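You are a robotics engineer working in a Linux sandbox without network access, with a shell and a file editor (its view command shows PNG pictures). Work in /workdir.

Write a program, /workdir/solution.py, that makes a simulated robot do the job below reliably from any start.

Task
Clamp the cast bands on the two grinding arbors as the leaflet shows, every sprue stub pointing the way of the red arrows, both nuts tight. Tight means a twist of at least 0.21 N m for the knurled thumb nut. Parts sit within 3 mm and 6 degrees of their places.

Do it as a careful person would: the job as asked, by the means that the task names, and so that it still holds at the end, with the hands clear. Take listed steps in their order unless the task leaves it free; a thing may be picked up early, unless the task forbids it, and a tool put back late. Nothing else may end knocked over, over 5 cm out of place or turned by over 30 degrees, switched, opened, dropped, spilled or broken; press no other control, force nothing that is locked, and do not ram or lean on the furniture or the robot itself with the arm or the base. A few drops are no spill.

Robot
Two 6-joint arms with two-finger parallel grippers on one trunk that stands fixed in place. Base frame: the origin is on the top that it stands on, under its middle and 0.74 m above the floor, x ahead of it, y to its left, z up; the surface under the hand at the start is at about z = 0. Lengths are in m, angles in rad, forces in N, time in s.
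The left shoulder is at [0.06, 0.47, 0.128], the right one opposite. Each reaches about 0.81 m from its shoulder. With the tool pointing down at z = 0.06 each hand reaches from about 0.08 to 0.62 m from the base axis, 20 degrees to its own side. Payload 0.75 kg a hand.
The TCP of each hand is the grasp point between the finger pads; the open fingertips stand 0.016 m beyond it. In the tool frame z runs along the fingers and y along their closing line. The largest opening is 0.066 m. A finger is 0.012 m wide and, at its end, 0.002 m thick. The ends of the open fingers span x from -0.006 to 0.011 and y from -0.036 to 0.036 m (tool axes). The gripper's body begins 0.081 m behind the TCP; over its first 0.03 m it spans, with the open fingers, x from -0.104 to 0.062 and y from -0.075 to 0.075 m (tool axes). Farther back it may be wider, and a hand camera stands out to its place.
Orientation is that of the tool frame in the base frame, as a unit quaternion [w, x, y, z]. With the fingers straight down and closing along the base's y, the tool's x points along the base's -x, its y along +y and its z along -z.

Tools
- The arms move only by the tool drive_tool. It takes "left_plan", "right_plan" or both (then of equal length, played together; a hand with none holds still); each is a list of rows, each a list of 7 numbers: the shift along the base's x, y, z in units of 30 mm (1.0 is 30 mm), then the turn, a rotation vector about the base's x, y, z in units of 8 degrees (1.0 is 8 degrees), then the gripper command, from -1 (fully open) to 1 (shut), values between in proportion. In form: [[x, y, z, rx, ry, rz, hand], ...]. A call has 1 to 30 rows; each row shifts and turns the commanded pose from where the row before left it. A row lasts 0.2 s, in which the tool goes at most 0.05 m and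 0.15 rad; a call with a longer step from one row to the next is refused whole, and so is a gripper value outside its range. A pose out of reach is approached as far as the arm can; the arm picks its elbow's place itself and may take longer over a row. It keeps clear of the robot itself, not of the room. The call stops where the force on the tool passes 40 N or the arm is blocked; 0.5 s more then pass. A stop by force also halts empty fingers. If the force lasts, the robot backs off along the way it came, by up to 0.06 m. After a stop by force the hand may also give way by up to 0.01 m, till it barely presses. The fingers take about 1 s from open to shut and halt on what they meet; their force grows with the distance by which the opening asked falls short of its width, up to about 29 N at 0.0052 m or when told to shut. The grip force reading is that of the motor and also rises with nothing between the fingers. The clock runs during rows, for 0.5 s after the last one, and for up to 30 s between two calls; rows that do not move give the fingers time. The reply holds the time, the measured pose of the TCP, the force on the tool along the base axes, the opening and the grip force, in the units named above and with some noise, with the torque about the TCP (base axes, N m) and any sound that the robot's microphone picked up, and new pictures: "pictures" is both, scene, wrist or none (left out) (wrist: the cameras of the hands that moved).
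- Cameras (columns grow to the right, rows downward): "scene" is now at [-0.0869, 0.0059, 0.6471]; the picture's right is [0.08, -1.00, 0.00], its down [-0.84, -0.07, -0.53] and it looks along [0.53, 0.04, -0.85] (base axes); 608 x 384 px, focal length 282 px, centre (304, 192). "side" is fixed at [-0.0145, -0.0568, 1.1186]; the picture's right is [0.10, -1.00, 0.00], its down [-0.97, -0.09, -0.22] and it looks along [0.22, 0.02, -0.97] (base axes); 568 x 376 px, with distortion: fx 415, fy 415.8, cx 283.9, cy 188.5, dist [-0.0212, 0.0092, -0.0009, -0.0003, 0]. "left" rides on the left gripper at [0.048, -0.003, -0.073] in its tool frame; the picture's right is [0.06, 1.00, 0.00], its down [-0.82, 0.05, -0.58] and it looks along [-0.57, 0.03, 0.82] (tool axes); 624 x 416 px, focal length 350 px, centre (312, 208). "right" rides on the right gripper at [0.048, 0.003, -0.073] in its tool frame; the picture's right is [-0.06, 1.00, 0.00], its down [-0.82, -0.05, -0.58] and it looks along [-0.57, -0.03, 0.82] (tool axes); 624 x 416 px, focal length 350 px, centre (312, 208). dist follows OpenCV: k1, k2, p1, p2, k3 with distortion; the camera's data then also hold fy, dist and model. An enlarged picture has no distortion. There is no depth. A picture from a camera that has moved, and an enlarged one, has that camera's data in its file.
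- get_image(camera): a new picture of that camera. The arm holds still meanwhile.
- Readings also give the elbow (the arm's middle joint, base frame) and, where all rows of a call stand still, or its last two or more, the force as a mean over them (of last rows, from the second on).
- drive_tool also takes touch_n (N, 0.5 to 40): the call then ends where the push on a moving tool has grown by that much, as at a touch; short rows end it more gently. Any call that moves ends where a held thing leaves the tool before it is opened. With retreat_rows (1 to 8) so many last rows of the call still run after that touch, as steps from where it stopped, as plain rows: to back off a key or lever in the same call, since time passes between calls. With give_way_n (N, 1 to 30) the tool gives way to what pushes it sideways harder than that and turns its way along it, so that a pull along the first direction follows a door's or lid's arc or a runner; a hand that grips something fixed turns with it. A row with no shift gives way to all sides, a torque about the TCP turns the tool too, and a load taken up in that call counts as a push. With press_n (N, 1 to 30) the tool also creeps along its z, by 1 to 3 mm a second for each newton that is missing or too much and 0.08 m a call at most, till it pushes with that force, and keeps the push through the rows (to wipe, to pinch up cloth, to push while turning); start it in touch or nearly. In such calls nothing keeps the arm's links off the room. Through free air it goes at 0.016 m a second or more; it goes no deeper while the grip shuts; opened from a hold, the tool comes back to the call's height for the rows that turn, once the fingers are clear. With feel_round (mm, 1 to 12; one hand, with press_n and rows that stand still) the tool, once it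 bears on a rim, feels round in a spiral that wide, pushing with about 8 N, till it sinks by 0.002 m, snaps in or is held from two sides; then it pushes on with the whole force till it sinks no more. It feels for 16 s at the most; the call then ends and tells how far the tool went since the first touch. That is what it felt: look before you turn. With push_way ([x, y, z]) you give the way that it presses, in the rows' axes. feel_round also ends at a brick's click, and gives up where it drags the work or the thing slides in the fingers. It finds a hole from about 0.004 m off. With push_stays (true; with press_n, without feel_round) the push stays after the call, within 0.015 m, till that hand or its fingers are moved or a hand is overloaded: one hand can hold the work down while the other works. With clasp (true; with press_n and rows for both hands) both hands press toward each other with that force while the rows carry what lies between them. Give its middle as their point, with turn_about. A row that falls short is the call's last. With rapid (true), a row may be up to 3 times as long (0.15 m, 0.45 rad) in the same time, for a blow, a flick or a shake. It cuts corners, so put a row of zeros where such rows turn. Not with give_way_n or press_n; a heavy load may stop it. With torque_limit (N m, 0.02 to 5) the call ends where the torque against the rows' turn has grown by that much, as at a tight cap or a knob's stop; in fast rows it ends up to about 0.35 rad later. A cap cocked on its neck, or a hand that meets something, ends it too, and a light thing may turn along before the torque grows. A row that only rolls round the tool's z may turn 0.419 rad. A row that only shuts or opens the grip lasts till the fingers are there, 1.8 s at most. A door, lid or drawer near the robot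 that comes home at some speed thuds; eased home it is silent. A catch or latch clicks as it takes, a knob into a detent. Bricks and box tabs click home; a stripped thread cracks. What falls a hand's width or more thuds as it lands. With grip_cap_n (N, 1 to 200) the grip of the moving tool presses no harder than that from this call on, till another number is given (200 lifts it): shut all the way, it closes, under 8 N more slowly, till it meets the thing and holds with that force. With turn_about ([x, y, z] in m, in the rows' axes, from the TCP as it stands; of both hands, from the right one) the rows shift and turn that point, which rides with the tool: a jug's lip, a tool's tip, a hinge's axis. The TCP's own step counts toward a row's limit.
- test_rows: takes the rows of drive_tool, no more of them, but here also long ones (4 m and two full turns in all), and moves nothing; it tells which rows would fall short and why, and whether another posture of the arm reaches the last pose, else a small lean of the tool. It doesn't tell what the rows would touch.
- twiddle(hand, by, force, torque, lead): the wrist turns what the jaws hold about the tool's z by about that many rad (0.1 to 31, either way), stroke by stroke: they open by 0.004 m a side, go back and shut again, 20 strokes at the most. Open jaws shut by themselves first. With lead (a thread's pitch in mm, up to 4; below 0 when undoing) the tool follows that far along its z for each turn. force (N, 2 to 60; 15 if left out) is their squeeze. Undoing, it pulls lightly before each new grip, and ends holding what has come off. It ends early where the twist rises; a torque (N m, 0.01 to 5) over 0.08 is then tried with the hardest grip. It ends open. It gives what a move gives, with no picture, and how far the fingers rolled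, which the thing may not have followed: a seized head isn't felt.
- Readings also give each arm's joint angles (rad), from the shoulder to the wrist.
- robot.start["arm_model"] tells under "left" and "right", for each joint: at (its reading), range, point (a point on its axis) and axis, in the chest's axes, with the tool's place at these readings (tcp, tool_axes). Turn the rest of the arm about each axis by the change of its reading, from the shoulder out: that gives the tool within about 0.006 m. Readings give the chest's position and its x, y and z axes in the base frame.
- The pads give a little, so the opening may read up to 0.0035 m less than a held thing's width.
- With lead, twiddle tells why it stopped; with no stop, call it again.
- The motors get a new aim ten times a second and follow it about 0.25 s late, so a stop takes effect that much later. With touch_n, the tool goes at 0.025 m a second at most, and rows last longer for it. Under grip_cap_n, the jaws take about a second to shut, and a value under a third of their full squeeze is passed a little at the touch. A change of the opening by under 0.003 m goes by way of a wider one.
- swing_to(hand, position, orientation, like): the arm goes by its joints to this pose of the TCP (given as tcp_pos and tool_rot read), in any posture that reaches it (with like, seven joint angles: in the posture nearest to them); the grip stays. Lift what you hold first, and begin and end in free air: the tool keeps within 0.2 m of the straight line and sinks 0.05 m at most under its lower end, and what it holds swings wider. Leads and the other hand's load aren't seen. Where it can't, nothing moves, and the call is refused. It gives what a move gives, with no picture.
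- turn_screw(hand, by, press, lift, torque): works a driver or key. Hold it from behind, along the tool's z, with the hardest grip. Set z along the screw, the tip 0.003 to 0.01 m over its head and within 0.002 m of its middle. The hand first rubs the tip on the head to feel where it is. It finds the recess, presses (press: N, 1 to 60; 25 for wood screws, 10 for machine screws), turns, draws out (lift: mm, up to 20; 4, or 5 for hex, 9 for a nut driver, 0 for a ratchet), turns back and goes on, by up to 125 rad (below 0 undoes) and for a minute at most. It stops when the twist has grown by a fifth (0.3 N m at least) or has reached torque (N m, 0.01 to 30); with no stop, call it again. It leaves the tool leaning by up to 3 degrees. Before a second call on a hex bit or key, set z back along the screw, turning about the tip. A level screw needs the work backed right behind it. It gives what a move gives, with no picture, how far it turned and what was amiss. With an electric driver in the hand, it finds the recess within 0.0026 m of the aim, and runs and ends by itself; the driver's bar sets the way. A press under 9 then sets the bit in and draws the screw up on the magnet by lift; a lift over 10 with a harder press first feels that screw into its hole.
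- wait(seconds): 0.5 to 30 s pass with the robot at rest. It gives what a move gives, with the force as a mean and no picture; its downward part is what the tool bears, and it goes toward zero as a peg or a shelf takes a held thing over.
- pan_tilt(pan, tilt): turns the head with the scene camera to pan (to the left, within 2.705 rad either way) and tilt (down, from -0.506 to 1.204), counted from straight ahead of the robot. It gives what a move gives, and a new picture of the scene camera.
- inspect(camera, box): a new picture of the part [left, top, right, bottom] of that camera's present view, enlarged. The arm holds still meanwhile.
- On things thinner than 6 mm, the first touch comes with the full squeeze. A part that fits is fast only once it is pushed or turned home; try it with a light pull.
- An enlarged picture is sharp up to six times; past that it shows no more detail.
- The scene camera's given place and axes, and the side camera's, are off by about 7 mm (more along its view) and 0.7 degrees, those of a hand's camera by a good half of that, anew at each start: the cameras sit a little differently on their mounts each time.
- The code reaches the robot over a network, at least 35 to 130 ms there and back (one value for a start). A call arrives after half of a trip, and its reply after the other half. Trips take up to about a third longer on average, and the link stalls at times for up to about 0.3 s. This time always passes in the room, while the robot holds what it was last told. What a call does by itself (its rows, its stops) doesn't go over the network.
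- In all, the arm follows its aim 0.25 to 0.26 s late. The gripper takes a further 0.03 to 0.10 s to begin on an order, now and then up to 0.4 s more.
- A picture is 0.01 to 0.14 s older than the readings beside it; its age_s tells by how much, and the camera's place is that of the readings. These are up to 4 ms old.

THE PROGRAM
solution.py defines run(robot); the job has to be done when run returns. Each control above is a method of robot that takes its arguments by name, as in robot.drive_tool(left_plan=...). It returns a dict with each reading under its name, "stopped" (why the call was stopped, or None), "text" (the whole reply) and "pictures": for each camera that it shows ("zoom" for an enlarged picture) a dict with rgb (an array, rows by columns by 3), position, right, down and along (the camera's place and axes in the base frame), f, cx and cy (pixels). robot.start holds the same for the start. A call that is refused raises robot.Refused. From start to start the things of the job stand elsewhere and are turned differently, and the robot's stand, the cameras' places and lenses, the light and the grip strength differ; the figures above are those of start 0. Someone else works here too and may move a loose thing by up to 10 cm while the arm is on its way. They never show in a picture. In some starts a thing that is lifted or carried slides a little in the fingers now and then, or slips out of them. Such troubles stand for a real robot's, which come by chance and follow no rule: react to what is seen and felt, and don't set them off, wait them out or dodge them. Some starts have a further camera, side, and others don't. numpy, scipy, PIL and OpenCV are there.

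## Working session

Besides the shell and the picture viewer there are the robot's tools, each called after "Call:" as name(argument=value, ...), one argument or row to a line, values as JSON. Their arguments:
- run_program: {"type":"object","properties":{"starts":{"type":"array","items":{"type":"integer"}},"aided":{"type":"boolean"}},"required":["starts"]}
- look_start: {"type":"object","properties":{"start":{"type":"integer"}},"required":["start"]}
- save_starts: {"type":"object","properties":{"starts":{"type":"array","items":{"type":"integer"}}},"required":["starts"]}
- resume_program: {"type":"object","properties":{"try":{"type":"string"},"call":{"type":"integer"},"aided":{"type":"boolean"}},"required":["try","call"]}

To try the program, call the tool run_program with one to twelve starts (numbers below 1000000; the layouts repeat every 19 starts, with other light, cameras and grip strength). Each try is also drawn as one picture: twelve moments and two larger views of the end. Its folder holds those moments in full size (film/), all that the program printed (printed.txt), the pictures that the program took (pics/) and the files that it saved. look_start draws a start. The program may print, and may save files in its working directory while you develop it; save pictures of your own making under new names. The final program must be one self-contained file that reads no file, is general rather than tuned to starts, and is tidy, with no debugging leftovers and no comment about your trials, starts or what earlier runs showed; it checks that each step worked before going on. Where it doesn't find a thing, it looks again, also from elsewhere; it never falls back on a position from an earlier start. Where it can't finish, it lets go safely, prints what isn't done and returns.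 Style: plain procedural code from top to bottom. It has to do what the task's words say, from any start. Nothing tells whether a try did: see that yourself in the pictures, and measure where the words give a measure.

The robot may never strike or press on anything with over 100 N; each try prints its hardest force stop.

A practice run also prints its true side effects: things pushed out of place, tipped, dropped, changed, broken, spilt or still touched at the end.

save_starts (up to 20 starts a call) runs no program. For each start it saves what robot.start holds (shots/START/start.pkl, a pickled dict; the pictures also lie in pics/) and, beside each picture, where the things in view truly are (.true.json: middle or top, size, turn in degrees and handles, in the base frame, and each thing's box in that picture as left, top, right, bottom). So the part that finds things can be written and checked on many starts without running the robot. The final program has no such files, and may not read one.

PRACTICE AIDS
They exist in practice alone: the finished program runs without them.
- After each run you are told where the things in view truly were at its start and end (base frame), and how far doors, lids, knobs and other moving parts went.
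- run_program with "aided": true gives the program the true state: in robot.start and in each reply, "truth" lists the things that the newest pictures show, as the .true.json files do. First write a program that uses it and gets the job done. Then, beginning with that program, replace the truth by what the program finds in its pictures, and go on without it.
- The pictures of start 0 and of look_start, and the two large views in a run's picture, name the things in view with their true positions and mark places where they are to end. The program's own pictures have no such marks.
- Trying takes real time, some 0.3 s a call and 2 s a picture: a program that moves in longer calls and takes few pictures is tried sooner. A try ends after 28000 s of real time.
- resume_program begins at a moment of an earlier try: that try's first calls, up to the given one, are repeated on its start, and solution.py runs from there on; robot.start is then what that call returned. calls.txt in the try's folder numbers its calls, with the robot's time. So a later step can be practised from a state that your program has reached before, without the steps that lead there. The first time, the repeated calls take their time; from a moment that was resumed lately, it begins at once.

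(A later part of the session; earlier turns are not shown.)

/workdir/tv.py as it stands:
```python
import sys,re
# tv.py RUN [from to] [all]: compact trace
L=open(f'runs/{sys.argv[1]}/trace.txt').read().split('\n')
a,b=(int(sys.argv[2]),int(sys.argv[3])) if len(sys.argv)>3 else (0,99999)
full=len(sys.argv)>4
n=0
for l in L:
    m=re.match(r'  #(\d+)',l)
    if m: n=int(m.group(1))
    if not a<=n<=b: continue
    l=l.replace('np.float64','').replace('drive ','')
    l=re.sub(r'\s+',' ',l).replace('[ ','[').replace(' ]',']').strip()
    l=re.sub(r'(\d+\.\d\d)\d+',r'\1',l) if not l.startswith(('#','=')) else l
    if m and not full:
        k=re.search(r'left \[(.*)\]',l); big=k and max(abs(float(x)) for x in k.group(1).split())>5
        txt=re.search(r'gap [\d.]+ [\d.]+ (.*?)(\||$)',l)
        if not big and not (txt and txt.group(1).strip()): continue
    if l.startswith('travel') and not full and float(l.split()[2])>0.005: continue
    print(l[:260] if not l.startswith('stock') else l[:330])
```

```bash
cd /workdir && python3 tv.py 023_start41 505 575 all | cut -c1-200 | grep -v "^travel" | head -110
```

```text
#506 744.7 l F [0.7, 0.3, 4.2] T 0.14 gap 0.0385 0.1 | to [297.5 172.5 42. -0. 0.] left [0.6 0.2 1.8 0.1 -0.1]
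upright nut [297.31 172.10 -0.75] score 0.57 sup 0.94
#508 746.3 l F [1.7, 0.2, 3.5] T -0.07 gap 0.0385 0.0 | to [297.3 172.1 17.3 -0. 0.] left [0.5 0.6 0.7 0.1 -0.1]
#509 747.6 l F [0.2, -1.1, 4.9] T -0.03 gap 0.0385 0.0 | to [297.3 172.1 5.7 -0. 0.] left [-0.2 1.6 -0.3 0.1 0.1]
#510 748.6 l F [6.1, -8.4, -3.3] T 0.06 gap 0.0385 0.0 | to [297.3 172.1 5.7 -0. 0.] left [-1.5 -0.4 0.4 -0.7 0.1]
#511 749.6 l F [4.7, -5.7, -3.3] T 0.08 gap 0.0385 0.1 | to [297.3 172.1 5.7 -0. 0.] left [0.1 0.5 0.1 0.3 0.1]
#512 751.0 l F [4.8, -6.6, 0.1] T 0.09 gap 0.0266 31.6
#513 752.5 l F [0.2, 0.8, -6.0] T 0.1 gap 0.0266 31.5 | to [296.7 171.7 21.2 -0.3 -0.] left [-0.3 0.5 0.7 0. 0.1]
#514 754.3 l F [-0.9, -1.7, -6.5] T 0.14 gap 0.0266 30.8 | to [297. 171.2 118. -0.3 0.] left [0.7 -1.6 -0.8 0.2 0.3]
#515 756.5 l F [-5.1, 16.8, -4.6] T -0.11 gap 0.0266 30.8 | to [265.2 -30.1 118. 0. 0.] left [2. -1.2 -2.4 -0.1 0.2]
RESYNC [-2.96 16.85 -22.28 -0.04 12.11 -5.36]
held [-0.04 0.11 23.27] change [0.1 0.1 0.5 0. -0.6 -0.] [(0.93), (0.89)]
#517 758.0 l F [6.3, -17.1, 0.1] T -0.12 gap 0.0266 30.6 | to [229.3 -29.8 115.5 0. 0.] left [-1.3 -1.2 6. -0.1 -0.2]
#518 759.0 l F [3.1, -7.9, -3.5] T -0.11 gap 0.0266 31.4 | to [229.3 -29.8 115.5 0. 0.] left [-1.5 -0.7 1.7 -0.1 -0.]
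#519 760.2 l F [-1.2, 6.8, -1.0] T -0.11 gap 0.0266 31.0 | to [229.3 -29.8 109.5 0. 0.] left [-0.3 -0.2 0.4 0. -0.2]
#520 761.4 l F [5.9, -14.4, 1.3] T -0.13 gap 0.0266 30.8 | to [229.3 -29.8 105.5 0. 0.] left [-0.7 0.4 0. -0.1 -0.]
#521 762.3 l F [6.3, -15.4, 0.1] T -0.11 gap 0.0266 31.1 | to [229.3 -29.8 105.5 0. 0.] left [-0.2 0.6 0.6 -0. -0.]
#522 764.0 l F [6.7, -16.3, 1.3] T -0.1 gap 0.0266 31.0 | to [229.3 -29.8 98.5 0. 0.] left [0.2 -0.5 -2.6 -0. 0.1]
#523 765.2 l F [2.0, -3.4, 3.1] T -0.04 gap 0.0266 30.6 | to [229.3 -29.8 98.5 0. 0.] left [0.2 -0.6 -1.1 -0.1 0.1]
#524 766.4 l F [1.1, -2.4, 2.7] T -0.06 gap 0.0266 31.0 | to [229.3 -29.8 95. 0. 0.] left [-0.4 0.2 -2.2 -0.2 0.1]
#525 767.6 l F [-4.2, 14.5, -2.5] T 0.09 gap 0.0266 30.7 | to [229.3 -29.8 95. 0. 0.] left [-0.6 0. -4.2 -0.2 0.1]
JAM
#526 769.0 l F [1.3, -2.5, -5.7] T 0.04 gap 0.0266 31.1 | to [229.9 -29.9 115.5 0.2 -0.1] left [-0.6 1.8 -4.5 0. 0.1]
held [-0.33 0.14 23.27] change [-0.3 0. 0. -0.1 -1.2 -0.] [(0.86), (0.82)]
#528 770.1 l F [1.1, -3.5, 2.7] T 0.07 gap 0.0266 30.4 | to [229. -29.9 115.5 0. 0.] left [-0.1 -0.1 -1.9 -0.1 0.]
#529 771.3 l F [1.2, -2.6, 2.3] T 0.13 gap 0.0266 31.4 | to [229. -29.9 109.5 0. 0.] left [-0.1 -0.1 0. -0.1 0.]
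#530 772.5 l F [1.3, -3.7, 3.0] T 0.1 gap 0.0266 31.1 | to [229. -29.9 105.5 0. 0.] left [0.1 -0.6 0.2 -0. -0.]
#531 774.0 l F [0.8, -3.3, 5.0] T 0.09 gap 0.0266 31.3 | to [229. -29.9 98.5 0. 0.] left [-0.2 0.4 -2.8 -0. 0.1]
#532 775.2 l F [-1.0, 6.5, 1.8] T -0.08 gap 0.0266 31.0 | to [229. -29.9 98.5 0. 0.] left [-0.4 0.4 -3.3 -0. 0.1]
JAM
#533 776.4 l F [1.5, -2.0, -5.0] T 0.05 gap 0.0266 31.2 | to [229.5 -30.2 115.5 0. -0.1] left [-0.7 2.2 -4. 0. 0.1]
held [-0.41 0.16 23.35] change [-0.1 0. 0.1 -0.1 -0.2 -0.] [(0.92), (0.89)]
#535 777.5 l F [5.8, -16.8, 1.0] T -0.02 gap 0.0266 31.1 | to [227.7 -29.9 115.6 0. 0.] left [-0.7 0.9 -3.4 0.1 0.1]
#536 778.9 l F [5.2, -16.2, 0.9] T 0.1 gap 0.0266 30.4 | to [227.7 -29.9 109.6 0. 0.] left [0.3 0.8 -3.8 0.1 -0.2]
#537 779.9 l F [0.4, 1.7, 2.0] T 0.05 gap 0.0266 30.8 | to [227.7 -29.9 109.6 0. 0.] left [-0.6 -0. -0.1 0.1 0.]
#538 781.0 l F [7.1, -17.5, 1.4] T 0.08 gap 0.0266 31.7 | to [227.7 -29.9 105.6 0. 0.] left [-0.9 -0.6 1.3 0.1 0.1]
#539 782.0 l F [1.4, -1.6, -4.3] T 0.12 gap 0.0266 31.0 | to [227.7 -29.9 105.6 0. 0.] left [-1.3 0.8 -2.6 0.1 0.2]
#540 783.2 l F [6.1, -16.0, -0.5] T 0.06 gap 0.0266 31.2 | to [227.7 -29.9 105.6 0. 0.] left [0.9 -0.7 1.2 0.2 -0.1]
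#541 784.1 l F [-5.7, 13.5, -3.5] T -0.07 gap 0.0266 31.3 | to [227.7 -29.9 105.6 0. 0.] left [0.5 0.9 -0.9 0.2 0.1]
#542 785.1 l F [-5.5, 14.0, -4.3] T 0.0 gap 0.0266 30.9 | to [227.7 -29.9 105.6 0. 0.] left [-0.5 0.5 -0.9 0.1 0.1]
#543 786.7 l F [3.1, -7.2, 11.1] T 0.06 gap 0.0258 31.2 | to [227.7 -29.9 98.6 0. 0.] left [1.9 1. -3.1 0.3 -0.]
JAM
#544 787.9 l F [-0.3, 1.3, -5.0] T 0.03 gap 0.0257 30.9 | to [225.7 -30.9 115.6 -0.3 0.] left [-1.1 1.2 -4.6 0. 0.2]
held [-0.32 0.01 21.09] change [0.1 -0.1 -2.3 -0.4 -5.1 -0.1] [(0.96), (0.97)]
#546 789.0 l F [-0.5, 0.1, 2.3] T -0.04 gap 0.0258 31.0 | to [230.4 -29.7 113.3 0. 0.] left [-1.4 -0.9 -0. -0.3 0.]
#547 790.2 l F [-0.9, 4.1, 0.5] T 0.01 gap 0.0257 31.4 | to [230.4 -29.7 107.3 0. 0.] left [-0.5 -0.2 1.9 -0.2 -0.]
#548 791.3 l F [5.9, -17.9, 1.7] T 0.04 gap 0.0257 31.3 | to [230.4 -29.7 103.3 0. 0.] left [-0.1 0.3 0.5 -0.1 0.1]
#549 792.9 l F [0.2, -1.5, 8.8] T -0.1 gap 0.0258 31.2 | to [230.4 -29.7 96.3 0. 0.] left [1.3 0.8 -5.3 -0.1 -0.2]
JAM
#550 794.0 l F [1.1, -1.8, -5.0] T 0.0 gap 0.0258 31.1 | to [229. -30.6 113.3 0.1 0.2] left [0.1 -0.1 -2.1 0.1 0.1]
held [-0.99 0.09 21.26] change [-0.7 0.1 0.2 -0.2 -1.4 -0.1] [(0.98), (0.98)]
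free [120. -48. 0.] 0.05
#552 796.6 l F [3.3, -10.6, 0.4] T 0.15 gap 0.0258 31.3 | to [141.6 73.2 118. -30. 0.] left [-0.8 0.8 -2.3 0.3 0.1]
#553 798.3 l F [-0.9, 15.8, -3.2] T -0.1 gap 0.0258 31.1 | to [119.1 -47.6 118. -30. 0.] left [0.3 1. -1. 0.2 -0.]
#554 800.1 l F [0.4, -0.8, 2.7] T 0.0 gap 0.0258 30.8 | to [119.1 -47.6 27.1 -30. 0.] left [0.4 0.2 -0.6 0.2 -0.1]
#555 802.1 l F [0.4, -0.8, 4.1] T 0.02 gap 0.0258 31.0 | to [119.1 -47.6 7.1 -30. 0.] left [1.6 -1.6 -0.1 0.3 -0.]
#556 804.3 l F [-1.3, 4.2, -0.9] T 0.03 gap 0.0389 0.1
#557 806.3 l F [1.5, -1.9, -5.4] T -0.09 gap 0.0389 0.0 | to [118.2 -45.9 118. -30.1 0.] left [1.4 0.6 -2. -0.1 0.]
===== nut right [0.117 -0.0457 0.] attempt 1
#558 810.7 l F [7.5, -3.1, 2.6] T 0.14 gap 0.0389 0.1 | to [330. 430. 170. 0. 0.] left [-1.5 -0.2 2.7 0.2 0.2]
#559 811.5 swing l F [3.9, -0.2, 0.0] T 0.11 gap 0.0389 0.1
#560 815.3 r F [-0.8, -11.3, -2.4] T 0.12 gap 0.0382 0.1 | to [117. -45.7 118. 0. 0.] left [0.6 -2.6 -2. -0.6 -0.2]
upright nut [120.30 -45.30 0.98] score 0.77 sup 0.91
plan [-29.80 0.] 0.01 0.02 0.02
#564 817.5 r F [1.2, 12.5, 0.3] T 0.1 gap 0.0382 0.1 | to [120.3 -45.3 118. -29.8 0.] left [0.8 -0.2 0.8 -0.2 0.]
#565 819.1 r F [-0.9, 1.2, 4.2] T 0.13 gap 0.0382 0.0 | to [120.3 -45.3 42. -29.8 0.] left [-0.2 -0.7 -2.2 0.2 -0.2]
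upright nut [119.79 -45.76 0.25] score 0.75 sup 0.92
#567 820.9 r F [0.4, 2.4, 3.5] T -0.13 gap 0.0382 0.1 | to [119.8 -45.8 18.3 -29.8 0.] left [1.1 -0.6 -0.3 -0.1 -0.3]
#568 822.3 r F [1.7, 1.8, 3.8] T 0.06 gap 0.0382 0.1 | to [119.8 -45.8 6.8 -29.8 0.] left [0.3 -0.4 0.3 -0.1 0.1]
#569 823.6 r F [1.4, 0.9, 4.3] T 0.03 gap 0.0258 30.8
#570 825.2 r F [0.5, 0.5, -7.0] T 0.07 gap 0.0258 30.8 | to [119.4 -45.6 21.6 -29.8 -0.1] left [-0.7 -0.7 2. -0.1 0.1]
#571 827.0 r F [-0.8, 1.6, -5.6] T -0.11 gap 0.0258 31.2 | to [120.1 -45. 118. -29.8 0.] left [0.1 -0.3 2.4 -0.1 0.1]
#572 828.8 r F [-4.5, -13.0, -3.8] T -0.14 gap 0.0258 30.6 | to [195.2 -29.3 118. 0. 0.] left [-3. 0.2 0.1 0.2 0.]
held [-1.20 -0.20 22.76] change [-0.8 -0.2 0.3 -0. -0.7 -0.] [(0.89), (0.9)]
#574 830.3 r F [-4.8, -11.9, -3.5] T -0.12 gap 0.0258 30.9 | to [228.6 -29.5 115. 0. 0.] left [-1.1 -0.3 -0.9 0.1 0.1]
#575 831.5 r F [0.7, 1.8, 3.2] T -0.09 gap 0.0258 30.6 | to [228.6 -29.5 109. 0. 0.] left [-1. 0.6 -0.3 0.1 0.1]
```

```bash
cd /workdir && python3 tv.py 023_start44 | grep -n "" | sed -n '/black spacer left/,/blue spacer/p' | cut -c1-250 | head -70
```

```text
50:===== black spacer left [0.291 0.18 0.021] attempt 0
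51:upright black spacer [291.22 180.76 22.46] score 0.70 sup 0.68
52:fallen [291.40 180.71 24.57] tilt 3.31 -169.44 foot 20.99 score 0.52 sup 0.76
53:plan [-0. 0.] 0.01 0.04 0.02
54:upright black spacer [291.41 180.73 21.64] score 0.82 sup 0.91
55:held [2.45 0.08 16.38] change [-0.3 0.1 -0.2 0.2 0.9 -0.] [(1.0), (1.0)]
56:offset [-0.39 -0.23]
57:placed [-0.6 0. 0.6 -0. 0.4 0.] sup 0.93 tint 0.47 stub 1
58:===== blue spacer left [0.23 0.234 0.021] attempt 0
91:===== black spacer left [0.245 0.074 0.021] attempt 1
92:upright black spacer [243.16 71.18 20.37] score 0.21 sup 0.17
93:fallen [247.25 68.57 29.02] tilt 62.08 -54.09 foot 18.49 score 0.36 sup 0.41
94:upright black spacer [257.61 49.98 20.03] score 0.16 sup 0.44
95:fallen [250.17 62.51 9.05] tilt 62.34 -57.71 foot -1.5 score 0.33 sup 0.48
96:stock bar(352,-80)0.73 blue (174,-88)0.28 large(213,-193)0.75 nut(306,-205)0.77 nut(162,275)0.71 rose (193,-141)0.69 small(289,290)0.70 yello(154,-212)0.35
97:stock bar(352,-80)0.73 blue (174,-88)0.27 large(213,-193)0.75 nut(306,-205)0.77 nut(162,275)0.71 rose (193,-141)0.68 small(289,290)0.69 yello(154,-212)0.36
98:stock bar(351,-78)0.76 black(135,-161)0.66 blue (177,-87)0.47 large(212,-192)0.78 nut(306,-205)0.77 nut(162,275)0.71 rose (193,-141)0.68 small(290,291)0.86 yello(156,-212)0.50
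99:===== black spacer right [0.135 -0.161 0.021] attempt 2
100:upright black spacer [137.54 -160.42 21.27] score 0.72 sup 0.65
101:fallen [137.62 -160.41 23.83] tilt 4.71 141.71 foot 20.01 score 0.57 sup 0.72
102:free [152. 56. 0.] 0.05
103:plan [59.99 50.] 0.01 0.01 0.02
104:upright black spacer [137.48 -159.96 20.53] score 0.84 sup 0.86
105:===== black spacer left [0.1535 0.0557 0.] attempt 3
106:upright black spacer [152.81 56.11 1.38] score 0.60 sup 0.89
107:plan [39.44 30.] 0.01 0.01 0.02
108:upright black spacer [145.47 58.51 0.50] score 0.82 sup 0.86
109:stock bar(352,-80)0.73 black(88,75)0.23 blue (174,-88)0.28 large(213,-193)0.75 nut(307,-205)0.77 nut(162,275)0.71 rose (193,-141)0.70 small(289,290)0.70 yello(155,-212)0.36
110:===== black spacer left [0.088 0.075 0.021] attempt 4
111:upright black spacer [96.09 76.99 1.01] score 0.70 sup 0.70
112:fallen [96.24 76.91 3.26] tilt 3.22 -143.07 foot -0.29 score 0.40 sup 0.77
113:plan [-0.00 0.] 0.01 0.03 0.02
114:upright black spacer [95.97 77.24 0.06] score 0.74 sup 0.67
115:fallen [96.27 77.17 2.11] tilt 3.48 -170.58 foot -1.5 score 0.36 sup 0.84
116:held [3.02 0.11 17.74] change [-0.1 0.1 0.1 0.2 0.7 -0.] [(0.85), (0.82)]
117:offset [-0.84 -0.46]
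118:placed [-0.9 -0.1 0.3 -0.1 0.3 0.] sup 0.96 tint 0.46 stub 1
119:===== blue spacer right [0.174 -0.088 0.021] attempt 0
```

```bash
cd /workdir && python3 tv.py 023_start44 | sed -n '78,92p' | cut -c1-250; python3 tv.py 023_start44 | sed -n '1,3p' | cut -c1-350; grep -n "=====" runs/023_start44/trace.txt | sed -n '8,16p'
```

```text
plan [-70.00 9.29] 0.01 0.01 0.02
upright yellow band [118.71 -108.42 20.86] score 0.82 sup 0.97
stub 100.00 0.76
held [2.86 0.10 17.05] change [0.6 0.1 -0.6 -0.2 0.3 -0.] [(0.96), (0.96)]
offset [-0.47 -0.57]
placed [-0.8 -0. 1. 0.1 0. 0.] sup 0.96 tint 0.89 stub 0.57
stock bar(352,-80)0.73 black(-66,-404)0.20 blue (174,-88)0.28 large(213,-193)0.75 nut(307,-205)0.76 nut(162,275)0.71 rose (193,-141)0.68 small(289,290)0.70 yello(154,-212)0.37
===== black spacer right [-0.066 -0.404 0.021] attempt 0
upright black spacer [-38.95 -405.71 21.23] score 0.11 sup 0.08
fallen [-48.62 -400.26 42.04] tilt 76.90 -45.73 foot 31.22 score 0.22 sup 0.41
upright black spacer [-70.52 -421.46 20.96] score 0.11 sup 0.05
fallen [-74.85 -411.05 9.26] tilt 80.70 89.71 foot -1.5 score 0.25 sup 0.53
stock bar(352,-80)0.73 black(245,74)0.20 blue (174,-88)0.28 large(213,-193)0.75 nut(307,-205)0.77 nut(162,275)0.72 rose (193,-140)0.68 small(289,290)0.70 yello(154,-212)0.37
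===== black spacer left [0.245 0.074 0.021] attempt 1
upright black spacer [243.16 71.18 20.37] score 0.21 sup 0.17
plate [0.25 0.01 0.00] 0.82
stock bar(352,-80)0.73 black(291,180)0.25 blue (229,234)0.60 blue (174,-88)0.30 large(213,-193)0.74 nut(306,-205)0.76 nut(162,275)0.72 rose (229,289)0.76 rose (231,180)0.70 rose (193,-140)0.68 small(289,290)0.70 yello(289,235)0.45 yello(117,-107)0.38 yello(154,-212)0.36
supports 0.77 [0.95 0.87 0.88]
264:===== black spacer left [0.245 0.074 0.021] attempt 1
306:===== black spacer right [ 0.135 -0.161  0.021] attempt 2
328:===== black spacer left [0.1535 0.0557 0.    ] attempt 3
349:===== black spacer left [0.088 0.075 0.021] attempt 4
376:===== blue spacer right [ 0.174 -0.088  0.021] attempt 0
407:===== rose band right [ 0.194 -0.141  0.021] attempt 0
431:===== rose band left [0.1532 0.0557 0.    ] attempt 1
463:===== yellow band right [ 0.155 -0.212  0.021] attempt 0
498:===== small collar left [0.289 0.29  0.021] attempt 0
```

```bash
cd /workdir && python3 tv.py 023_start48 0 9999 all | awk '/===== blue spacer/{c++} c>=2' | head -60 | cut -c1-200 | grep -v "^travel"
```

```text
===== blue spacer right [0.243 -0.112 0.021] attempt 0
#225 312.6 l F [7.4, -2.4, 1.7] T 0.13 gap 0.0326 0.0 | to [330. 430. 170. 0. 0.] left [-0.3 0.1 -2.3 0.1 0.4]
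#226 313.4 swing l F [-2.0, 2.1, 0.3] T -0.09 gap 0.0326 0.1
#227 316.6 r F [-3.4, -8.5, -1.5] T 0.11 gap 0.0329 0.1 | to [243. -112. 118. 0. 0.] left [-0.4 -1.7 0.4 0.1 -0.2]
upright blue spacer [243.38 -112.58 21.03] score 0.96 sup 0.84
plan [29.99 20.] 0.01 0.01 0.01
#231 318.6 r F [-3.8, -6.1, -2.8] T -0.11 gap 0.0329 0.1 | to [246. -111.1 118. 30. 0.] left [1.6 -0.4 0.8 -0. -0.3]
#232 320.2 r F [-0.1, 2.3, 3.6] T -0.05 gap 0.036 0.0 | to [246. -111.1 41. 30. 0.] left [-1.7 -0.4 -0.8 -0.2 0.3]
upright blue spacer [243.69 -113.07 21.12] score 0.93 sup 0.85
#234 321.5 r F [1.8, 1.1, 3.7] T 0.1 gap 0.036 0.0 | to [246.3 -111.6 29.1 30. 0.] left [-0.5 0.7 -1. -0.1 0.4]
#235 322.8 r F [-0.1, -2.7, 3.6] T 0.16 gap 0.036 0.2 | to [246.3 -111.6 21.8 30. 0.] left [0.6 1.9 1.5 0.3 -0.5]
#236 323.8 r F [4.5, 7.6, -2.4] T -0.11 gap 0.036 0.0 | to [246.3 -111.6 21.8 30. 0.] left [-0.1 0.4 2. 0.2 -0.]
#237 324.8 r F [0.2, 1.7, -5.8] T -0.08 gap 0.036 0.0 | to [246.3 -111.6 21.8 30. 0.] left [0.8 0.6 1.2 0.1 -0.2]
#238 325.7 r F [-1.2, 0.2, -5.5] T -0.12 gap 0.036 0.0 | to [246.3 -111.6 21.8 30. 0.] left [0.7 0.3 0.2 -0.1 -0.2]
#239 327.1 r F [1.1, 3.0, -0.8] T -0.06 gap 0.0234 33.2
#240 328.7 r F [0.7, -0.6, -5.5] T 0.03 gap 0.0234 32.8 | to [246.1 -110.6 39.7 30.3 -0.1] left [0.7 -0.2 0.4 0.1 -0.]
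#241 330.2 r F [-0.7, 1.3, -4.3] T -0.05 gap 0.0234 33.1 | to [245.5 -110.3 118. 30.2 0.] left [1.5 0.7 -1.4 -0.1 -0.3]
#242 331.7 r F [-3.2, -9.7, -1.0] T 0.06 gap 0.0234 32.8 | to [239.2 -28.8 118. 20. 0.] left [2.7 -1.3 -3.3 -0.1 0.2]
held [3.07 -0.17 18.30] change [0.8 -0.2 1.5 0.3 0.4 -0.] [(0.93), (0.99)]
#244 333.2 r F [-5.9, -11.3, -1.6] T -0.1 gap 0.0234 32.4 | to [277.1 -27.8 110.5 20. 0.] left [-0. 2.6 0.8 -0.1 0.2]
#245 334.1 r F [-5.7, -12.8, -2.1] T 0.01 gap 0.0234 32.8 | to [277.1 -27.8 110.5 20. 0.] left [0.5 1.2 1.4 -0. -0.4]
#246 336.1 r F [0.7, 1.5, 3.1] T -0.07 gap 0.0234 32.7 | to [277.1 -27.8 75.5 20. 0.] left [-0.5 -0.8 -0.1 -0.3 -0.1]
#247 337.9 r F [2.1, 3.3, 8.8] T 0.07 gap 0.0234 33.3 | to [277.1 -27.8 57.3 20. 0.] left [0.3 -0.4 -3.6 -0.3 -0.]
#248 338.8 r F [2.1, 4.6, 11.5] T 0.1 gap 0.0232 32.9 | to [277.1 -27.8 57.3 20. 0.] left [0.2 -0.7 -3.2 -0.2 0.2]
JAM
#249 341.0 r F [0.5, 1.4, -4.7] T -0.01 gap 0.0232 32.9 | to [277. -27.2 110.5 20.2 -0.2] left [0.7 0.4 1.4 0. -0.1]
held [5.43 -0.02 15.78] change [2.4 0.2 -2.5 -0.5 7.6 0.] [(0.44), (0.67)]
#251 342.1 r F [-4.9, -7.1, -0.7] T -0.07 gap 0.0232 33.1 | to [279.4 -27.2 108. 20. 0.] left [0.7 0.1 -1.1 -0.1 0.2]
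#252 344.2 r F [-0.1, 1.1, 3.2] T -0.05 gap 0.0232 32.8 | to [279.4 -27.2 73. 20. 0.] left [-0.4 -1. 0.5 -0.3 0.2]
#253 346.0 r F [0.0, 1.8, 13.2] T 0.02 gap 0.0232 33.3 | to [279.4 -27.2 54.8 20. 0.] left [0.8 -0.9 -7.7 -0.2 0.3]
#254 347.1 r F [-3.9, -6.3, 10.4] T 0.06 gap 0.0232 32.8 | to [279.3 -27. 54.8 20. 0.] left [0.7 -0.7 -7.7 -0.1 0.3]
JAM
#255 349.1 r F [1.3, 0.4, -5.7] T 0.06 gap 0.0232 32.7 | to [278.6 -26.3 108. 20.1 -0.3] left [-0.9 1.5 2.9 0.2 -0.1]
held [5.43 -0.02 15.78] change [0. -0. 0. 0. 0. 0.] [(0.31), (0.23)]
#257 350.2 r F [2.3, 2.4, -3.8] T 0.12 gap 0.0232 32.7 | to [278.1 -27.2 108. 20. 0.] left [-0.9 0.6 2. 0.2 0.1]
#258 352.1 r F [1.4, 0.9, 2.5] T 0.06 gap 0.0232 33.2 | to [278.1 -27.2 73. 20. 0.] left [-0.1 -0.2 -0.5 0.2 -0.]
#259 353.9 r F [2.3, 3.4, 13.9] T 0.0 gap 0.0232 33.3 | to [278.1 -27.2 54.8 20. 0.] left [-1. -1. -8.1 0.2 0.5]
#260 355.3 r F [-1.8, -1.7, 13.5] T 0.06 gap 0.0232 33.3 | to [278.4 -26.8 54.8 20. 0.] left [-0.2 -0.6 -7.1 0.2 0.1]
JAM
#261 357.2 r F [0.8, 0.8, -6.0] T -0.04 gap 0.0232 33.2 | to [278.6 -26.2 108. 19.8 -0.1] left [0.2 0.3 1.3 -0.1 -0.4]
free [168. 16. 0.] 0.05
#262 359.1 r F [-10.3, -13.4, -3.5] T -0.09 gap 0.0232 32.8 | to [364.4 -47.3 118. 19.9 0.] left [-2.3 1.7 0.9 0.3 -0.1]
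#263 361.2 r F [2.6, 11.1, -0.3] T -0.07 gap 0.0232 33.0 | to [170.7 20.7 118. 60. 0.] left [-0.9 -1.1 0.8 -0.2 0.1]
#264 363.0 r F [1.2, 1.5, 3.4] T 0.0 gap 0.0232 33.3 | to [170.7 20.7 22.1 60. 0.] left [-0.7 -0.4 -0. -0.1 0.]
#265 365.0 r F [2.3, 3.9, 10.2] T 0.02 gap 0.0235 33.1 | to [170.7 20.7 2.1 60. 0.] left [-0.7 0. -6. -0.1 0.1]
#266 367.2 r F [0.3, -1.0, 1.1] T 0.02 gap 0.0369 0.0
#267 369.1 r F [0.3, 0.3, -5.3] T 0.12 gap 0.0369 0.0 | to [170.7 21.3 118. 60.3 0.] left [1.1 0.4 0.2 0.1 -0.1]
===== blue spacer right [0.1689 0.0163 0.] attempt 1
#268 370.1 r F [2.6, 16.2, 1.9] T 0.09 gap 0.0369 0.0 | to [168.9 16.3 118. 60. 0.] left [-0.6 0.2 0. 0.1 -0.]
upright blue spacer [169.07 16.63 -0.45] score 0.95 sup 0.65
fallen [169.02 16.56 2.89] tilt 4.05 -128.75 foot -0.93 score 0.65 sup 0.82
plan [59.71 50.] 0.01 0.01 0.02
#272 372.6 r F [0.0, 2.0, 2.5] T 0.01 gap 0.0369 0.1 | to [170.6 19.2 41. 59.7 0.] left [0.8 -1.2 -1.2 -0.1 0.1]
upright blue spacer [168.93 16.73 0.54] score 0.90 sup 0.82Traceback (most recent call last):
  File "/workdir/tv.py", line 19, in <module>
    print(l[:260] if not l.startswith('stock') else l[:330])
    ~~~~~^^^^^^^^^^^^^^^^^^^^^^^^^^^^^^^^^^^^^^^^^^^^^^^^^^^
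BrokenPipeError: [Errno 32] Broken pipe
```

```bash
cd /workdir && python3 tv.py 023_start51 454 510 all | cut -c1-170 | grep -v "^travel" | head -70; sed -n '490,503p' runs/023_start51/calls.txt | cut -c1-200
```

```text
#454 670.7 r F [-1.1, -2.5, 1.4] T 0.15 gap 0.038 0.0 | to [271. 7.2 87. 229.1 0.] left [0.7 0. 0.5 -0.1 0.2]
#455 672.1 r F [-0.8, -4.2, 1.3] T 0.11 gap 0.0259 23.9
#456 677.5 r F [-1.9, -1.5, 0.0] T -0.15 gap 0.0261 23.8 stopped in row 21 (right hand): the torque grew by the amount asked; the commanded pose is now the measured one
stroke [271.71 6.22 85.20 75.34 0.42] 6.76
#457 678.9 r F [-1.5, -3.2, -1.5] T -0.1 gap 0.038 0.0
#458 679.8 r F [7.1, 14.6, 0.5] T -0.12 gap 0.038 0.0 | to [271. 7.2 87. 75.7 0.] left [-0.7 -0.4 -0.3 -0. 0.2]
#459 680.6 r F [0.5, 0.8, -3.6] T 0.15 gap 0.038 0.0
#460 681.4 r F [3.8, 9.4, -1.9] T 0.14 gap 0.038 0.0
#461 682.1 r F [-2.6, -5.4, -4.7] T 0.09 gap 0.038 0.1
#462 683.5 r F [6.3, 14.4, 0.5] T 0.17 gap 0.027 23.9
#463 684.2 r F [2.7, 6.5, 0.1] T 0.41 gap 0.027 24.0
#464 685.1 r F [4.5, 7.2, 1.2] T 0.35 gap 0.0271 23.9
#465 685.8 r F [-0.3, -1.2, -0.2] T 0.35 gap 0.0271 24.0
#466 686.6 r F [2.6, 5.4, 0.0] T 0.34 gap 0.0271 23.5
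#467 687.3 r F [-2.1, -6.5, -1.0] T 0.31 gap 0.0271 24.1
#468 688.1 r F [5.9, 14.3, 2.4] T 0.21 gap 0.0271 23.7
wring 0.14 [0. 0.27 0.21 0.21 0.2 0.17 0.07]
#469 690.7 r F [-1.5, -3.1, -1.0] T 0.01 gap 0.0382 0.1
#470 691.6 r F [1.6, 1.3, 3.8] T 0.06 gap 0.0382 0.1 | to [271. 7.2 87. 58.4 0.] left [0.7 0.7 1.9 0.3 -0.1]
#471 692.7 r F [-4.5, -12.7, -1.5] T 0.13 gap 0.0382 0.1 | to [271. 7.2 87. 58.4 0.] left [0.8 0.6 2.4 0.2 -0.4]
#472 693.6 r F [4.3, 9.3, -1.6] T -0.15 gap 0.0382 0.0 | to [271. 7.2 87. 58.4 0.] left [-0.7 -1.1 -0.6 -0.1 0.4]
#473 694.6 r F [7.2, 14.2, 0.7] T -0.1 gap 0.0382 0.1 | to [271. 7.2 87. 58.4 0.] left [0.8 0.3 -0.6 -0.2 -0.2]
#474 695.3 r F [5.3, 11.0, -0.9] T 0.15 gap 0.0382 0.0
#475 696.1 r F [6.0, 9.1, -0.7] T 0.16 gap 0.0382 0.1
#476 696.9 r F [1.9, 1.1, -3.2] T 0.09 gap 0.0382 0.0
#477 698.8 r F [1.7, 2.0, 0.1] T 0.14 gap 0.0263 23.9
#478 699.6 r F [5.8, 8.8, -0.3] T 0.23 gap 0.0262 24.2
#479 700.3 r F [6.7, 12.2, 1.9] T 0.2 gap 0.0261 24.0
#480 701.1 r F [6.9, 10.7, 0.6] T 0.17 gap 0.0259 23.9
#481 701.8 r F [-1.6, -5.1, -0.3] T 0.26 gap 0.0259 24.0
#482 702.6 r F [6.7, 11.0, 1.6] T 0.29 gap 0.0259 23.9
#483 703.4 r F [-5.8, -14.1, -4.5] T 0.29 gap 0.0259 24.2
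#484 704.1 r F [9.2, 14.4, 0.5] T 0.34 gap 0.0259 23.7
#485 704.9 r F [-1.6, -6.5, -2.5] T 0.36 gap 0.0259 24.0
#486 705.6 r F [6.8, 10.3, 0.7] T 0.41 gap 0.0263 24.0
#487 706.4 r F [6.8, 11.5, 1.1] T 0.42 gap 0.0264 23.7
#488 707.1 r F [7.0, 10.8, 1.6] T 0.43 gap 0.0264 24.0
#489 707.9 r F [6.0, 11.4, 1.4] T 0.39 gap 0.0265 24.5
wring 0.15 [0. 0.08 0.05 0.02 0.11 0.14 0.14 0.19 0.21 0.26 0.27 0.28 0.24]
#490 710.1 r F [-0.7, -3.3, -2.0] T -0.01 gap 0.0385 0.0
#491 711.3 r F [0.2, 0.4, -4.7] T 0.13 gap 0.0385 0.0 | to [268.3 5.2 118. 29.9 0.] left [1. 1.1 1.3 0.5 -0.2]
#492 713.0 r F [8.1, 15.6, 2.2] T 0.14 gap 0.0385 0.1 | to [241.4 7.6 118. -0.5 0.] left [-0.4 -0.4 2.2 -0. 0.1]
placed [-0.3 -0.7 -0.9 0.1 0. -0.] sup 0.87 tint 0.80 stub 1
===== nut right [0.426 -0.184 0.] attempt 0
#494 715.8 r F [1.1, 0.8, -2.2] T 0.13 gap 0.0385 0.0 | to [426. -184. 118. -60. 0.] left [1.1 1.7 -1. 0.2 -0.3]
upright nut [423.85 -185.62 -0.04] score 0.79 sup 0.95
plan [169.99 120.] 0.00 0.00 0.03
#498 717.7 r F [9.1, 6.3, 1.9] T 0.13 gap 0.0385 0.1 | to [359.7 -235.4 118. -60.2 0.] left [1. -1.2 -1.9 0. -0.3]
#499 724.3 r F [-8.0, -5.5, -2.2] T -0.15 gap 0.0385 0.0
#500 725.7 r F [-10.0, -5.6, -2.2] T -0.1 gap 0.0385 0.1 | to [423.9 -185.6 118. 170. 0.] left [0.5 -0. 1.6 -0.2 -0.6]
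#501 727.2 r F [1.1, 2.0, 3.2] T -0.11 gap 0.0385 0.1 | to [423.9 -185.6 42. 170. 0.] left [-1.6 0.7 -0.4 -0.1 -0.8]
upright nut [423.69 -185.47 -0.38] score 0.76 sup 1.0
#503 729.0 r F [2.1, 2.5, 3.2] T -0.06 gap 0.0385 0.0 | to [423.7 -185.5 17.6 170. 0.] left [-1.2 0. -0.3 -0.1 -0.5]
#504 730.4 r F [1.1, 1.4, 3.6] T 0.03 gap 0.0385 0.1 | to [423.7 -185.5 6.1 170. 0.] left [-0.9 -0.3 -0. 0. -0.]
#505 731.7 r F [-1.7, -0.8, 4.2] T 0.01 gap 0.0264 24.1
#506 733.3 r F [-0.6, 1.1, -6.7] T -0.15 gap 0.0264 24.1 | to [424.9 -185.6 22.1 170.2 0.2] left [0.4 0.8 2.1 0.1 0.4]
#507 735.0 r F [-1.2, -0.6, -6.7] T -0.08 gap 0.0264 23.8 | to [424.5 -186.3 118. 170.1 0.] left [2.6 0.8 1.6 -0.1 0.3]
#508 737.4 r F [-1.8, -3.9, -4.1] T 0.14 gap 0.0264 24.0 | to [305.7 -76.9 118. 120. 0.] left [2.7 -2.4 -7.1 -0.4 0.2]
held [-2.36 0.06 24.16] change [-1.6 0.1 1.4 -0.2 -1.3 -0.] [(0.89), (0.84)]
#510 739.0 r F [7.2, 11.4, -0.5] T 0.08 gap 0.0264 24.0 | to [271.6 -78.8 116.4 120. 0.] left [-1.4 0.4 1.5 0.2 -0.3]
490 710.1 s drive_tool
491 711.3 s drive_tool
492 713.0 s drive_tool
493 713.1 s inspect
494 715.8 s drive_tool
495 715.8 s inspect
496 716.2 s test_rows
497 716.2 s test_rows
498 717.7 s drive_tool
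499 724.3 s drive_tool
500 725.7 s drive_tool
501 727.2 s drive_tool
502 727.3 s inspect
503 729.0 s drive_tool
```

```bash
cd /workdir && cat > solution.py <<'EOF'
import numpy as np
def nuts(robot, hand):
    r = robot.get_image(camera=hand)
    return [(np.round(t['middle'], 4).tolist(), t.get('turn', t.get('turn_deg'))) if 'middle' in t else t for t in r['truth'] if 'nut' in str(t.get('name', t))]
def run(robot):
    hand = 'right'
    r = robot.get_image(camera=hand)
    print([t for t in r['truth'] if 'nut' in str(t)][:1])
    for torque in (0.15, 0.21, 0.25, 0.3, 0.4):
        r = robot.twiddle(hand=hand, by=0.6, force=60, torque=torque, lead=1.25)
        print(torque, [l for l in r['text'].split('\n') if not l.startswith(('left', 'right', 'chest', 'head', 'time'))], nuts(robot, hand))
EOF
```

```text
(no output)
```

Call:
resume_program(
  try="023_start51",
  call=490,
  aided=true,
)

```text
start 51: the program ran to its end; ended at 735 s after 11 calls; force stops 0; side effects: ga nut b is still touched; picture: runs/024_start51/film.png
truly, at the start (base frame, m): cast rose gold band middle [0.255, 0.195, 0.024], turned -45.0 degrees; blue spacer middle [0.258, 0.142, 0.024], turned 162.0 degrees; cast rose gold band middle [0.262, 0.089, 0.024], turned 109.0 degrees; small clamp collar middle [0.313, 0.202, 0.028], turned -20.0 degrees; cast yellow gold band middle [0.319, 0.148, 0.024], turned 33.0 degrees; black spacer middle [0.323, 0.092, 0.024], turned -174.0 degrees; cast yellow gold band middle [0.173, -0.246, 0.024], turned 104.0 degrees; black spacer middle [0.197, -0.298, 0.024], turned 51.0 degrees; cast yellow gold band middle [0.219, -0.35, 0.024], turned -102.0 degrees; blue spacer middle [0.229, -0.223, 0.024], turned -25.0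 degrees; cast rose gold band middle [0.252, -0.276, 0.024], turned -78.0 degrees; large clamp collar middle [0.274, -0.324, 0.028], turned 129.0 degrees; orange bridge bar middle [0.363, -0.081, 0.018], turned -101.0 degrees; knurled thumb nut middle [0.422, -0.183, 0.008], turned -73.0 degrees; knurled thumb nut middle [0.37, -0.302, 0.008], turned -144.0 degrees; left ring board middle [0.288, 0.144, 0.012], turned -85.0 degrees
truly, at the end (base frame, m): cast rose gold band middle [0.266, 0.007, 0.029], turned -180.0 degrees; blue spacer middle [0.268, -0.077, 0.035], turned 161.0 degrees; cast rose gold band middle [0.266, 0.007, 0.041], turned 179.0 degrees; small clamp collar middle [0.268, 0.007, 0.064], turned -20.0 degrees; cast yellow gold band middle [0.266, -0.077, 0.029], turned -180.0 degrees; black spacer middle [0.268, 0.007, 0.048], turned 179.0 degrees; cast yellow gold band middle [0.266, -0.077, 0.054], turned 180.0 degrees; black spacer middle [0.268, 0.007, 0.035], turned 81.0 degrees; cast yellow gold band middle [0.266, -0.077, 0.041], turned -180.0 degrees; blue spacer middle [0.268, -0.077, 0.048], turned -4.0 degrees; cast rose gold band middle [0.266, 0.007, 0.054], turned -179.0 degrees; large clamp collar middle [0.268, -0.077, 0.064], turned 130.0 degrees; orange bridge bar middle [0.267, -0.035, 0.075], turned -90.0 degrees; knurled thumb nut middle [0.422, -0.183, 0.008], turned -73.0 degrees; knurled thumb nut middle [0.268, 0.007, 0.087], turned -30.0 degrees; left ring board middle [0.286, 0.146, 0.012], turned -85.0 degrees
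[{'name': 'knurled thumb nut', 'centre': [0.422, -0.183, 0.008], 'size': [0.028, 0.027, 0.016], 'yaw': -73.0, 'tilt': 0, 'foot_top_z': [0.0, 0.016]}]
0.15 ['fingers rolled: 0.593', 'strokes: 2', 'stopped: the twist at the wrist rose to the torque asked for'] [{'name': 'knurled thumb nut', 'centre': [0.422, -0.183, 0.008], 'size': [0.028, 0.027, 0.016], 'yaw': -73.0, 'tilt': 0, 'foot_top_z': [0.0, 0.016]}, {'name': 'knurled thumb nut', 'centre': [0.268, 0.007, 0.087], 'size': [0.028, 0.027, 0.016], 'yaw': -30.0, 'tilt': 0, 'foot_top_z': [0.079, 0.095]}]
0.21 ['fingers rolled: 0.0', 'strokes: 0', 'stopped: the jaws are shut, and hold nothing'] [{'name': 'knurled thumb nut', 'centre': [0.422, -0.183, 0.008], 'size': [0.028, 0.027, 0.016], 'yaw': -73.0, 'tilt': 0, 'foot_top_z': [0.0, 0.016]}, {'name': 'knurled thumb nut', 'centre': [0.268, 0.007, 0.087], 'size': [0.028, 0.027, 0.016], 'yaw': -30.0, 'tilt': 0, 'foot_top_z': [0.079, 0.095]}]
0.25 ['fingers rolled: 0.0', 'strokes: 0', 'stopped: the jaws are shut, and hold nothing'] [{'name': 'knurled thumb nut', 'centre': [0.422, -0.183, 0.008], 'size': [0.028, 0.027, 0.016], 'yaw': -73.0, 'tilt': 0, 'foot_top_z': [0.0, 0.016]}, {'name': 'knurled thumb nut', 'centre': [0.268, 0.007, 0.087], 'size': [0.028, 0.027, 0.016], 'yaw': -30.0, 'tilt': 0, 'foot_top_z': [0.079, 0.095]}]
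0.3 ['fingers rolled: 0.0', 'strokes: 0', 'stopped: the jaws are shut, and hold nothing'] [{'name': 'knurled thumb nut', 'centre': [0.422, -0.183, 0.008], 'size': [0.028, 0.027, 0.016], 'yaw': -73.0, 'tilt': 0, 'foot_top_z': [0.0, 0.016]}, {'name': 'knurled thumb nut', 'centre': [0.268, 0.007, 0.087], 'size': [0.028, 0.027, 0.016], 'yaw': -30.0, 'tilt': 0, 'foot_top_z': [0.079, 0.095]}]
0.4 ['fingers rolled: 0.0', 'strokes: 0', 'stopped: the jaws are shut, and hold nothing'] [{'name': 'knurled thumb nut', 'centre': [0.422, -0.183, 0.008], 'size': [0.028, 0.027, 0.016], 'yaw': -73.0, 'tilt': 0, 'foot_top_z': [0.0, 0.016]}, {'name': 'knurled thumb nut', 'centre': [0.268, 0.007, 0.087], 'size': [0.028, 0.027, 0.016], 'yaw': -30.0, 'tilt': 0, 'foot_top_z': [0.079, 0.095]}]
```

```bash
cd /workdir && cat > solution.py <<'EOF'
import numpy as np
from scipy.spatial.transform import Rotation
def nut(robot, hand):
    r = robot.get_image(camera=hand)
    return [t['yaw'] for t in r['truth'] if 'nut' in t['name'] and t['centre'][2] > 0.05]
def run(robot):
    hand = 'right'
    r = robot.start
    w, x, y, z = r[hand + '_tool_rot']
    axis = Rotation.from_quat([x, y, z, w]).as_matrix()[:, 2]
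    def go(angle, n, grip, **k):
        return robot.drive_tool(**{hand + '_plan': [[0, 0, 0, *(axis * angle / n / np.radians(8)).tolist(), grip]] * n}, **k)
    print('start', nut(robot, hand))
    for limit in (0.15, 0.18, 0.21, 0.21, 0.24, 0.24, 0.27, 0.27, 0.3, 0.3, 0.35):
        go(0, 3, -0.15)
        go(-0.2, 3, -0.15)
        f = go(0.04, 2, -0.15)[hand + '_ft_torque'][2]
        a = go(0, 3, 1)
        r = go(0.3, 25, 1, torque_limit=limit)
        print(limit, 'friction', f, 'gap', a[hand + '_finger_gap'], r[hand + '_finger_gap'], 'rolled', round(np.degrees(r[hand + '_joint angles'][6] - a[hand + '_joint angles'][6]), 1), (r['stopped'] or '')[:20], r[hand + '_ft_torque'][2], nut(robot, hand))
    go(0, 3, -0.15)
EOF
```

```text
(no output)
```

Call:
resume_program(
  try="023_start51",
  call=490,
  aided=true,
)

```text
start 51: the program ran to its end; ended at 846 s after 68 calls; force stops 0; side effects: ga nut b is still touched; picture: runs/025_start51/film.png
truly, at the start (base frame, m): cast rose gold band middle [0.255, 0.195, 0.024], turned -45.0 degrees; blue spacer middle [0.258, 0.142, 0.024], turned 162.0 degrees; cast rose gold band middle [0.262, 0.089, 0.024], turned 109.0 degrees; small clamp collar middle [0.313, 0.202, 0.028], turned -20.0 degrees; cast yellow gold band middle [0.319, 0.148, 0.024], turned 33.0 degrees; black spacer middle [0.323, 0.092, 0.024], turned -174.0 degrees; cast yellow gold band middle [0.173, -0.246, 0.024], turned 104.0 degrees; black spacer middle [0.197, -0.298, 0.024], turned 51.0 degrees; cast yellow gold band middle [0.219, -0.35, 0.024], turned -102.0 degrees; blue spacer middle [0.229, -0.223, 0.024], turned -25.0 degrees; cast rose gold band middle [0.252, -0.276, 0.024], turned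 -78.0 degrees; large clamp collar middle [0.274, -0.324, 0.028], turned 129.0 degrees; orange bridge bar middle [0.363, -0.081, 0.018], turned -101.0 degrees; knurled thumb nut middle [0.422, -0.183, 0.008], turned -73.0 degrees; knurled thumb nut middle [0.37, -0.302, 0.008], turned -144.0 degrees; left ring board middle [0.288, 0.144, 0.012], turned -85.0 degrees
truly, at the end (base frame, m): cast rose gold band middle [0.266, 0.007, 0.029], turned -180.0 degrees; blue spacer middle [0.268, -0.077, 0.035], turned 161.0 degrees; cast rose gold band middle [0.266, 0.007, 0.041], turned 179.0 degrees; small clamp collar middle [0.268, 0.007, 0.064], turned -20.0 degrees; cast yellow gold band middle [0.266, -0.077, 0.029], turned -180.0 degrees; black spacer middle [0.268, 0.007, 0.048], turned 179.0 degrees; black spacer middle [0.268, 0.007, 0.035], turned 81.0 degrees; cast rose gold band middle [0.266, 0.007, 0.054], turned -179.0 degrees; orange bridge bar middle [0.267, -0.035, 0.075], turned -90.0 degrees; knurled thumb nut middle [0.422, -0.183, 0.008], turned -73.0 degrees; knurled thumb nut middle [0.268, 0.007, 0.087], turned -33.0 degrees; wooden rest middle [0.363, -0.081, 0.007], turned -101.0 degrees; left ring board middle [0.286, 0.146, 0.012], turned -85.0 degrees; right ring board middle [0.222, -0.287, 0.012], turned -66.0 degrees; leaflet middle [0.564, -0.053, 0.133], turned -87.0 degrees
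start [-29.0]
0.15 friction 0.13 gap 0.0259 0.025 rolled 17.0  0.18 [-30.0]
0.18 friction 0.12 gap 0.0256 0.0256 rolled 1.9 stopped in row 4 (ri -0.15 [-31.0]
0.21 friction 0.14 gap 0.0259 0.0236 rolled 17.1  0.18 [-31.0]
0.21 friction 0.13 gap 0.0242 0.0216 rolled 15.7 stopped in row 25 (r -0.03 [-32.0]
0.24 friction 0.13 gap 0.0078 0.0 rolled 5.6 stopped in row 9 (ri -0.11 [-32.0]
0.24 friction 0.12 gap 0.0 0.0 rolled 17.1  0.15 [-32.0]
0.27 friction 0.14 gap 0.0001 0.0001 rolled 17.2  0.13 [-32.0]
0.27 friction 0.15 gap 0.0 0.0 rolled 17.4  0.14 [-32.0]
0.3 friction 0.11 gap 0.0 0.0 rolled 17.2  0.17 [-32.0]
0.3 friction 0.13 gap 0.0 0.0 rolled 17.2  0.1 [-32.0]
0.35 friction 0.17 gap 0.0001 0.0001 rolled 17.1  0.16 [-32.0]
```

```bash
cd /workdir && cat > solution.py <<'EOF'
import numpy as np
def nut(robot, hand):
    r = robot.get_image(camera=hand)
    return [t['yaw'] for t in r['truth'] if 'nut' in t['name'] and t['centre'][2] > 0.05]
def run(robot):
    from scipy.spatial.transform import Rotation
    hand = 'right'
    r = robot.start
    w, x, y, z = r[hand + '_tool_rot']
    axis = Rotation.from_quat([x, y, z, w]).as_matrix()[:, 2]
    def go(angle, n, grip, sink=0, **k):
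        return robot.drive_tool(**{hand + '_plan': [[0, 0, -sink / n / 30, *(axis * angle / n / 8).tolist(), grip]] * n}, **k)
    def show(r):
        print('%.0f/%.2f/%.1f/%s' % (np.degrees(r[hand + '_joint angles'][6]), r[hand + '_ft_torque'][2], r[hand + '_finger_gap'] * 1000, int(nut(robot, hand)[0])), end='  ')
    show(r)
    show(go(110, 16, 1, 0.4))
    for i in range(20):
        show(go(3, 1, 1))
    for again in range(3):
        print('\nregrip', r[hand + '_tcp_pos'])
        go(0, 3, -0.15)
        go(-36, 6, -0.15)
        show(go(3, 1, -0.15))
        go(0, 3, 1)
        for i in range(16):
            r = go(2, 1, 1)
            show(r)
    go(0, 3, -0.15)
    print(nut(robot, hand))
EOF
```

```text
(no output)
```

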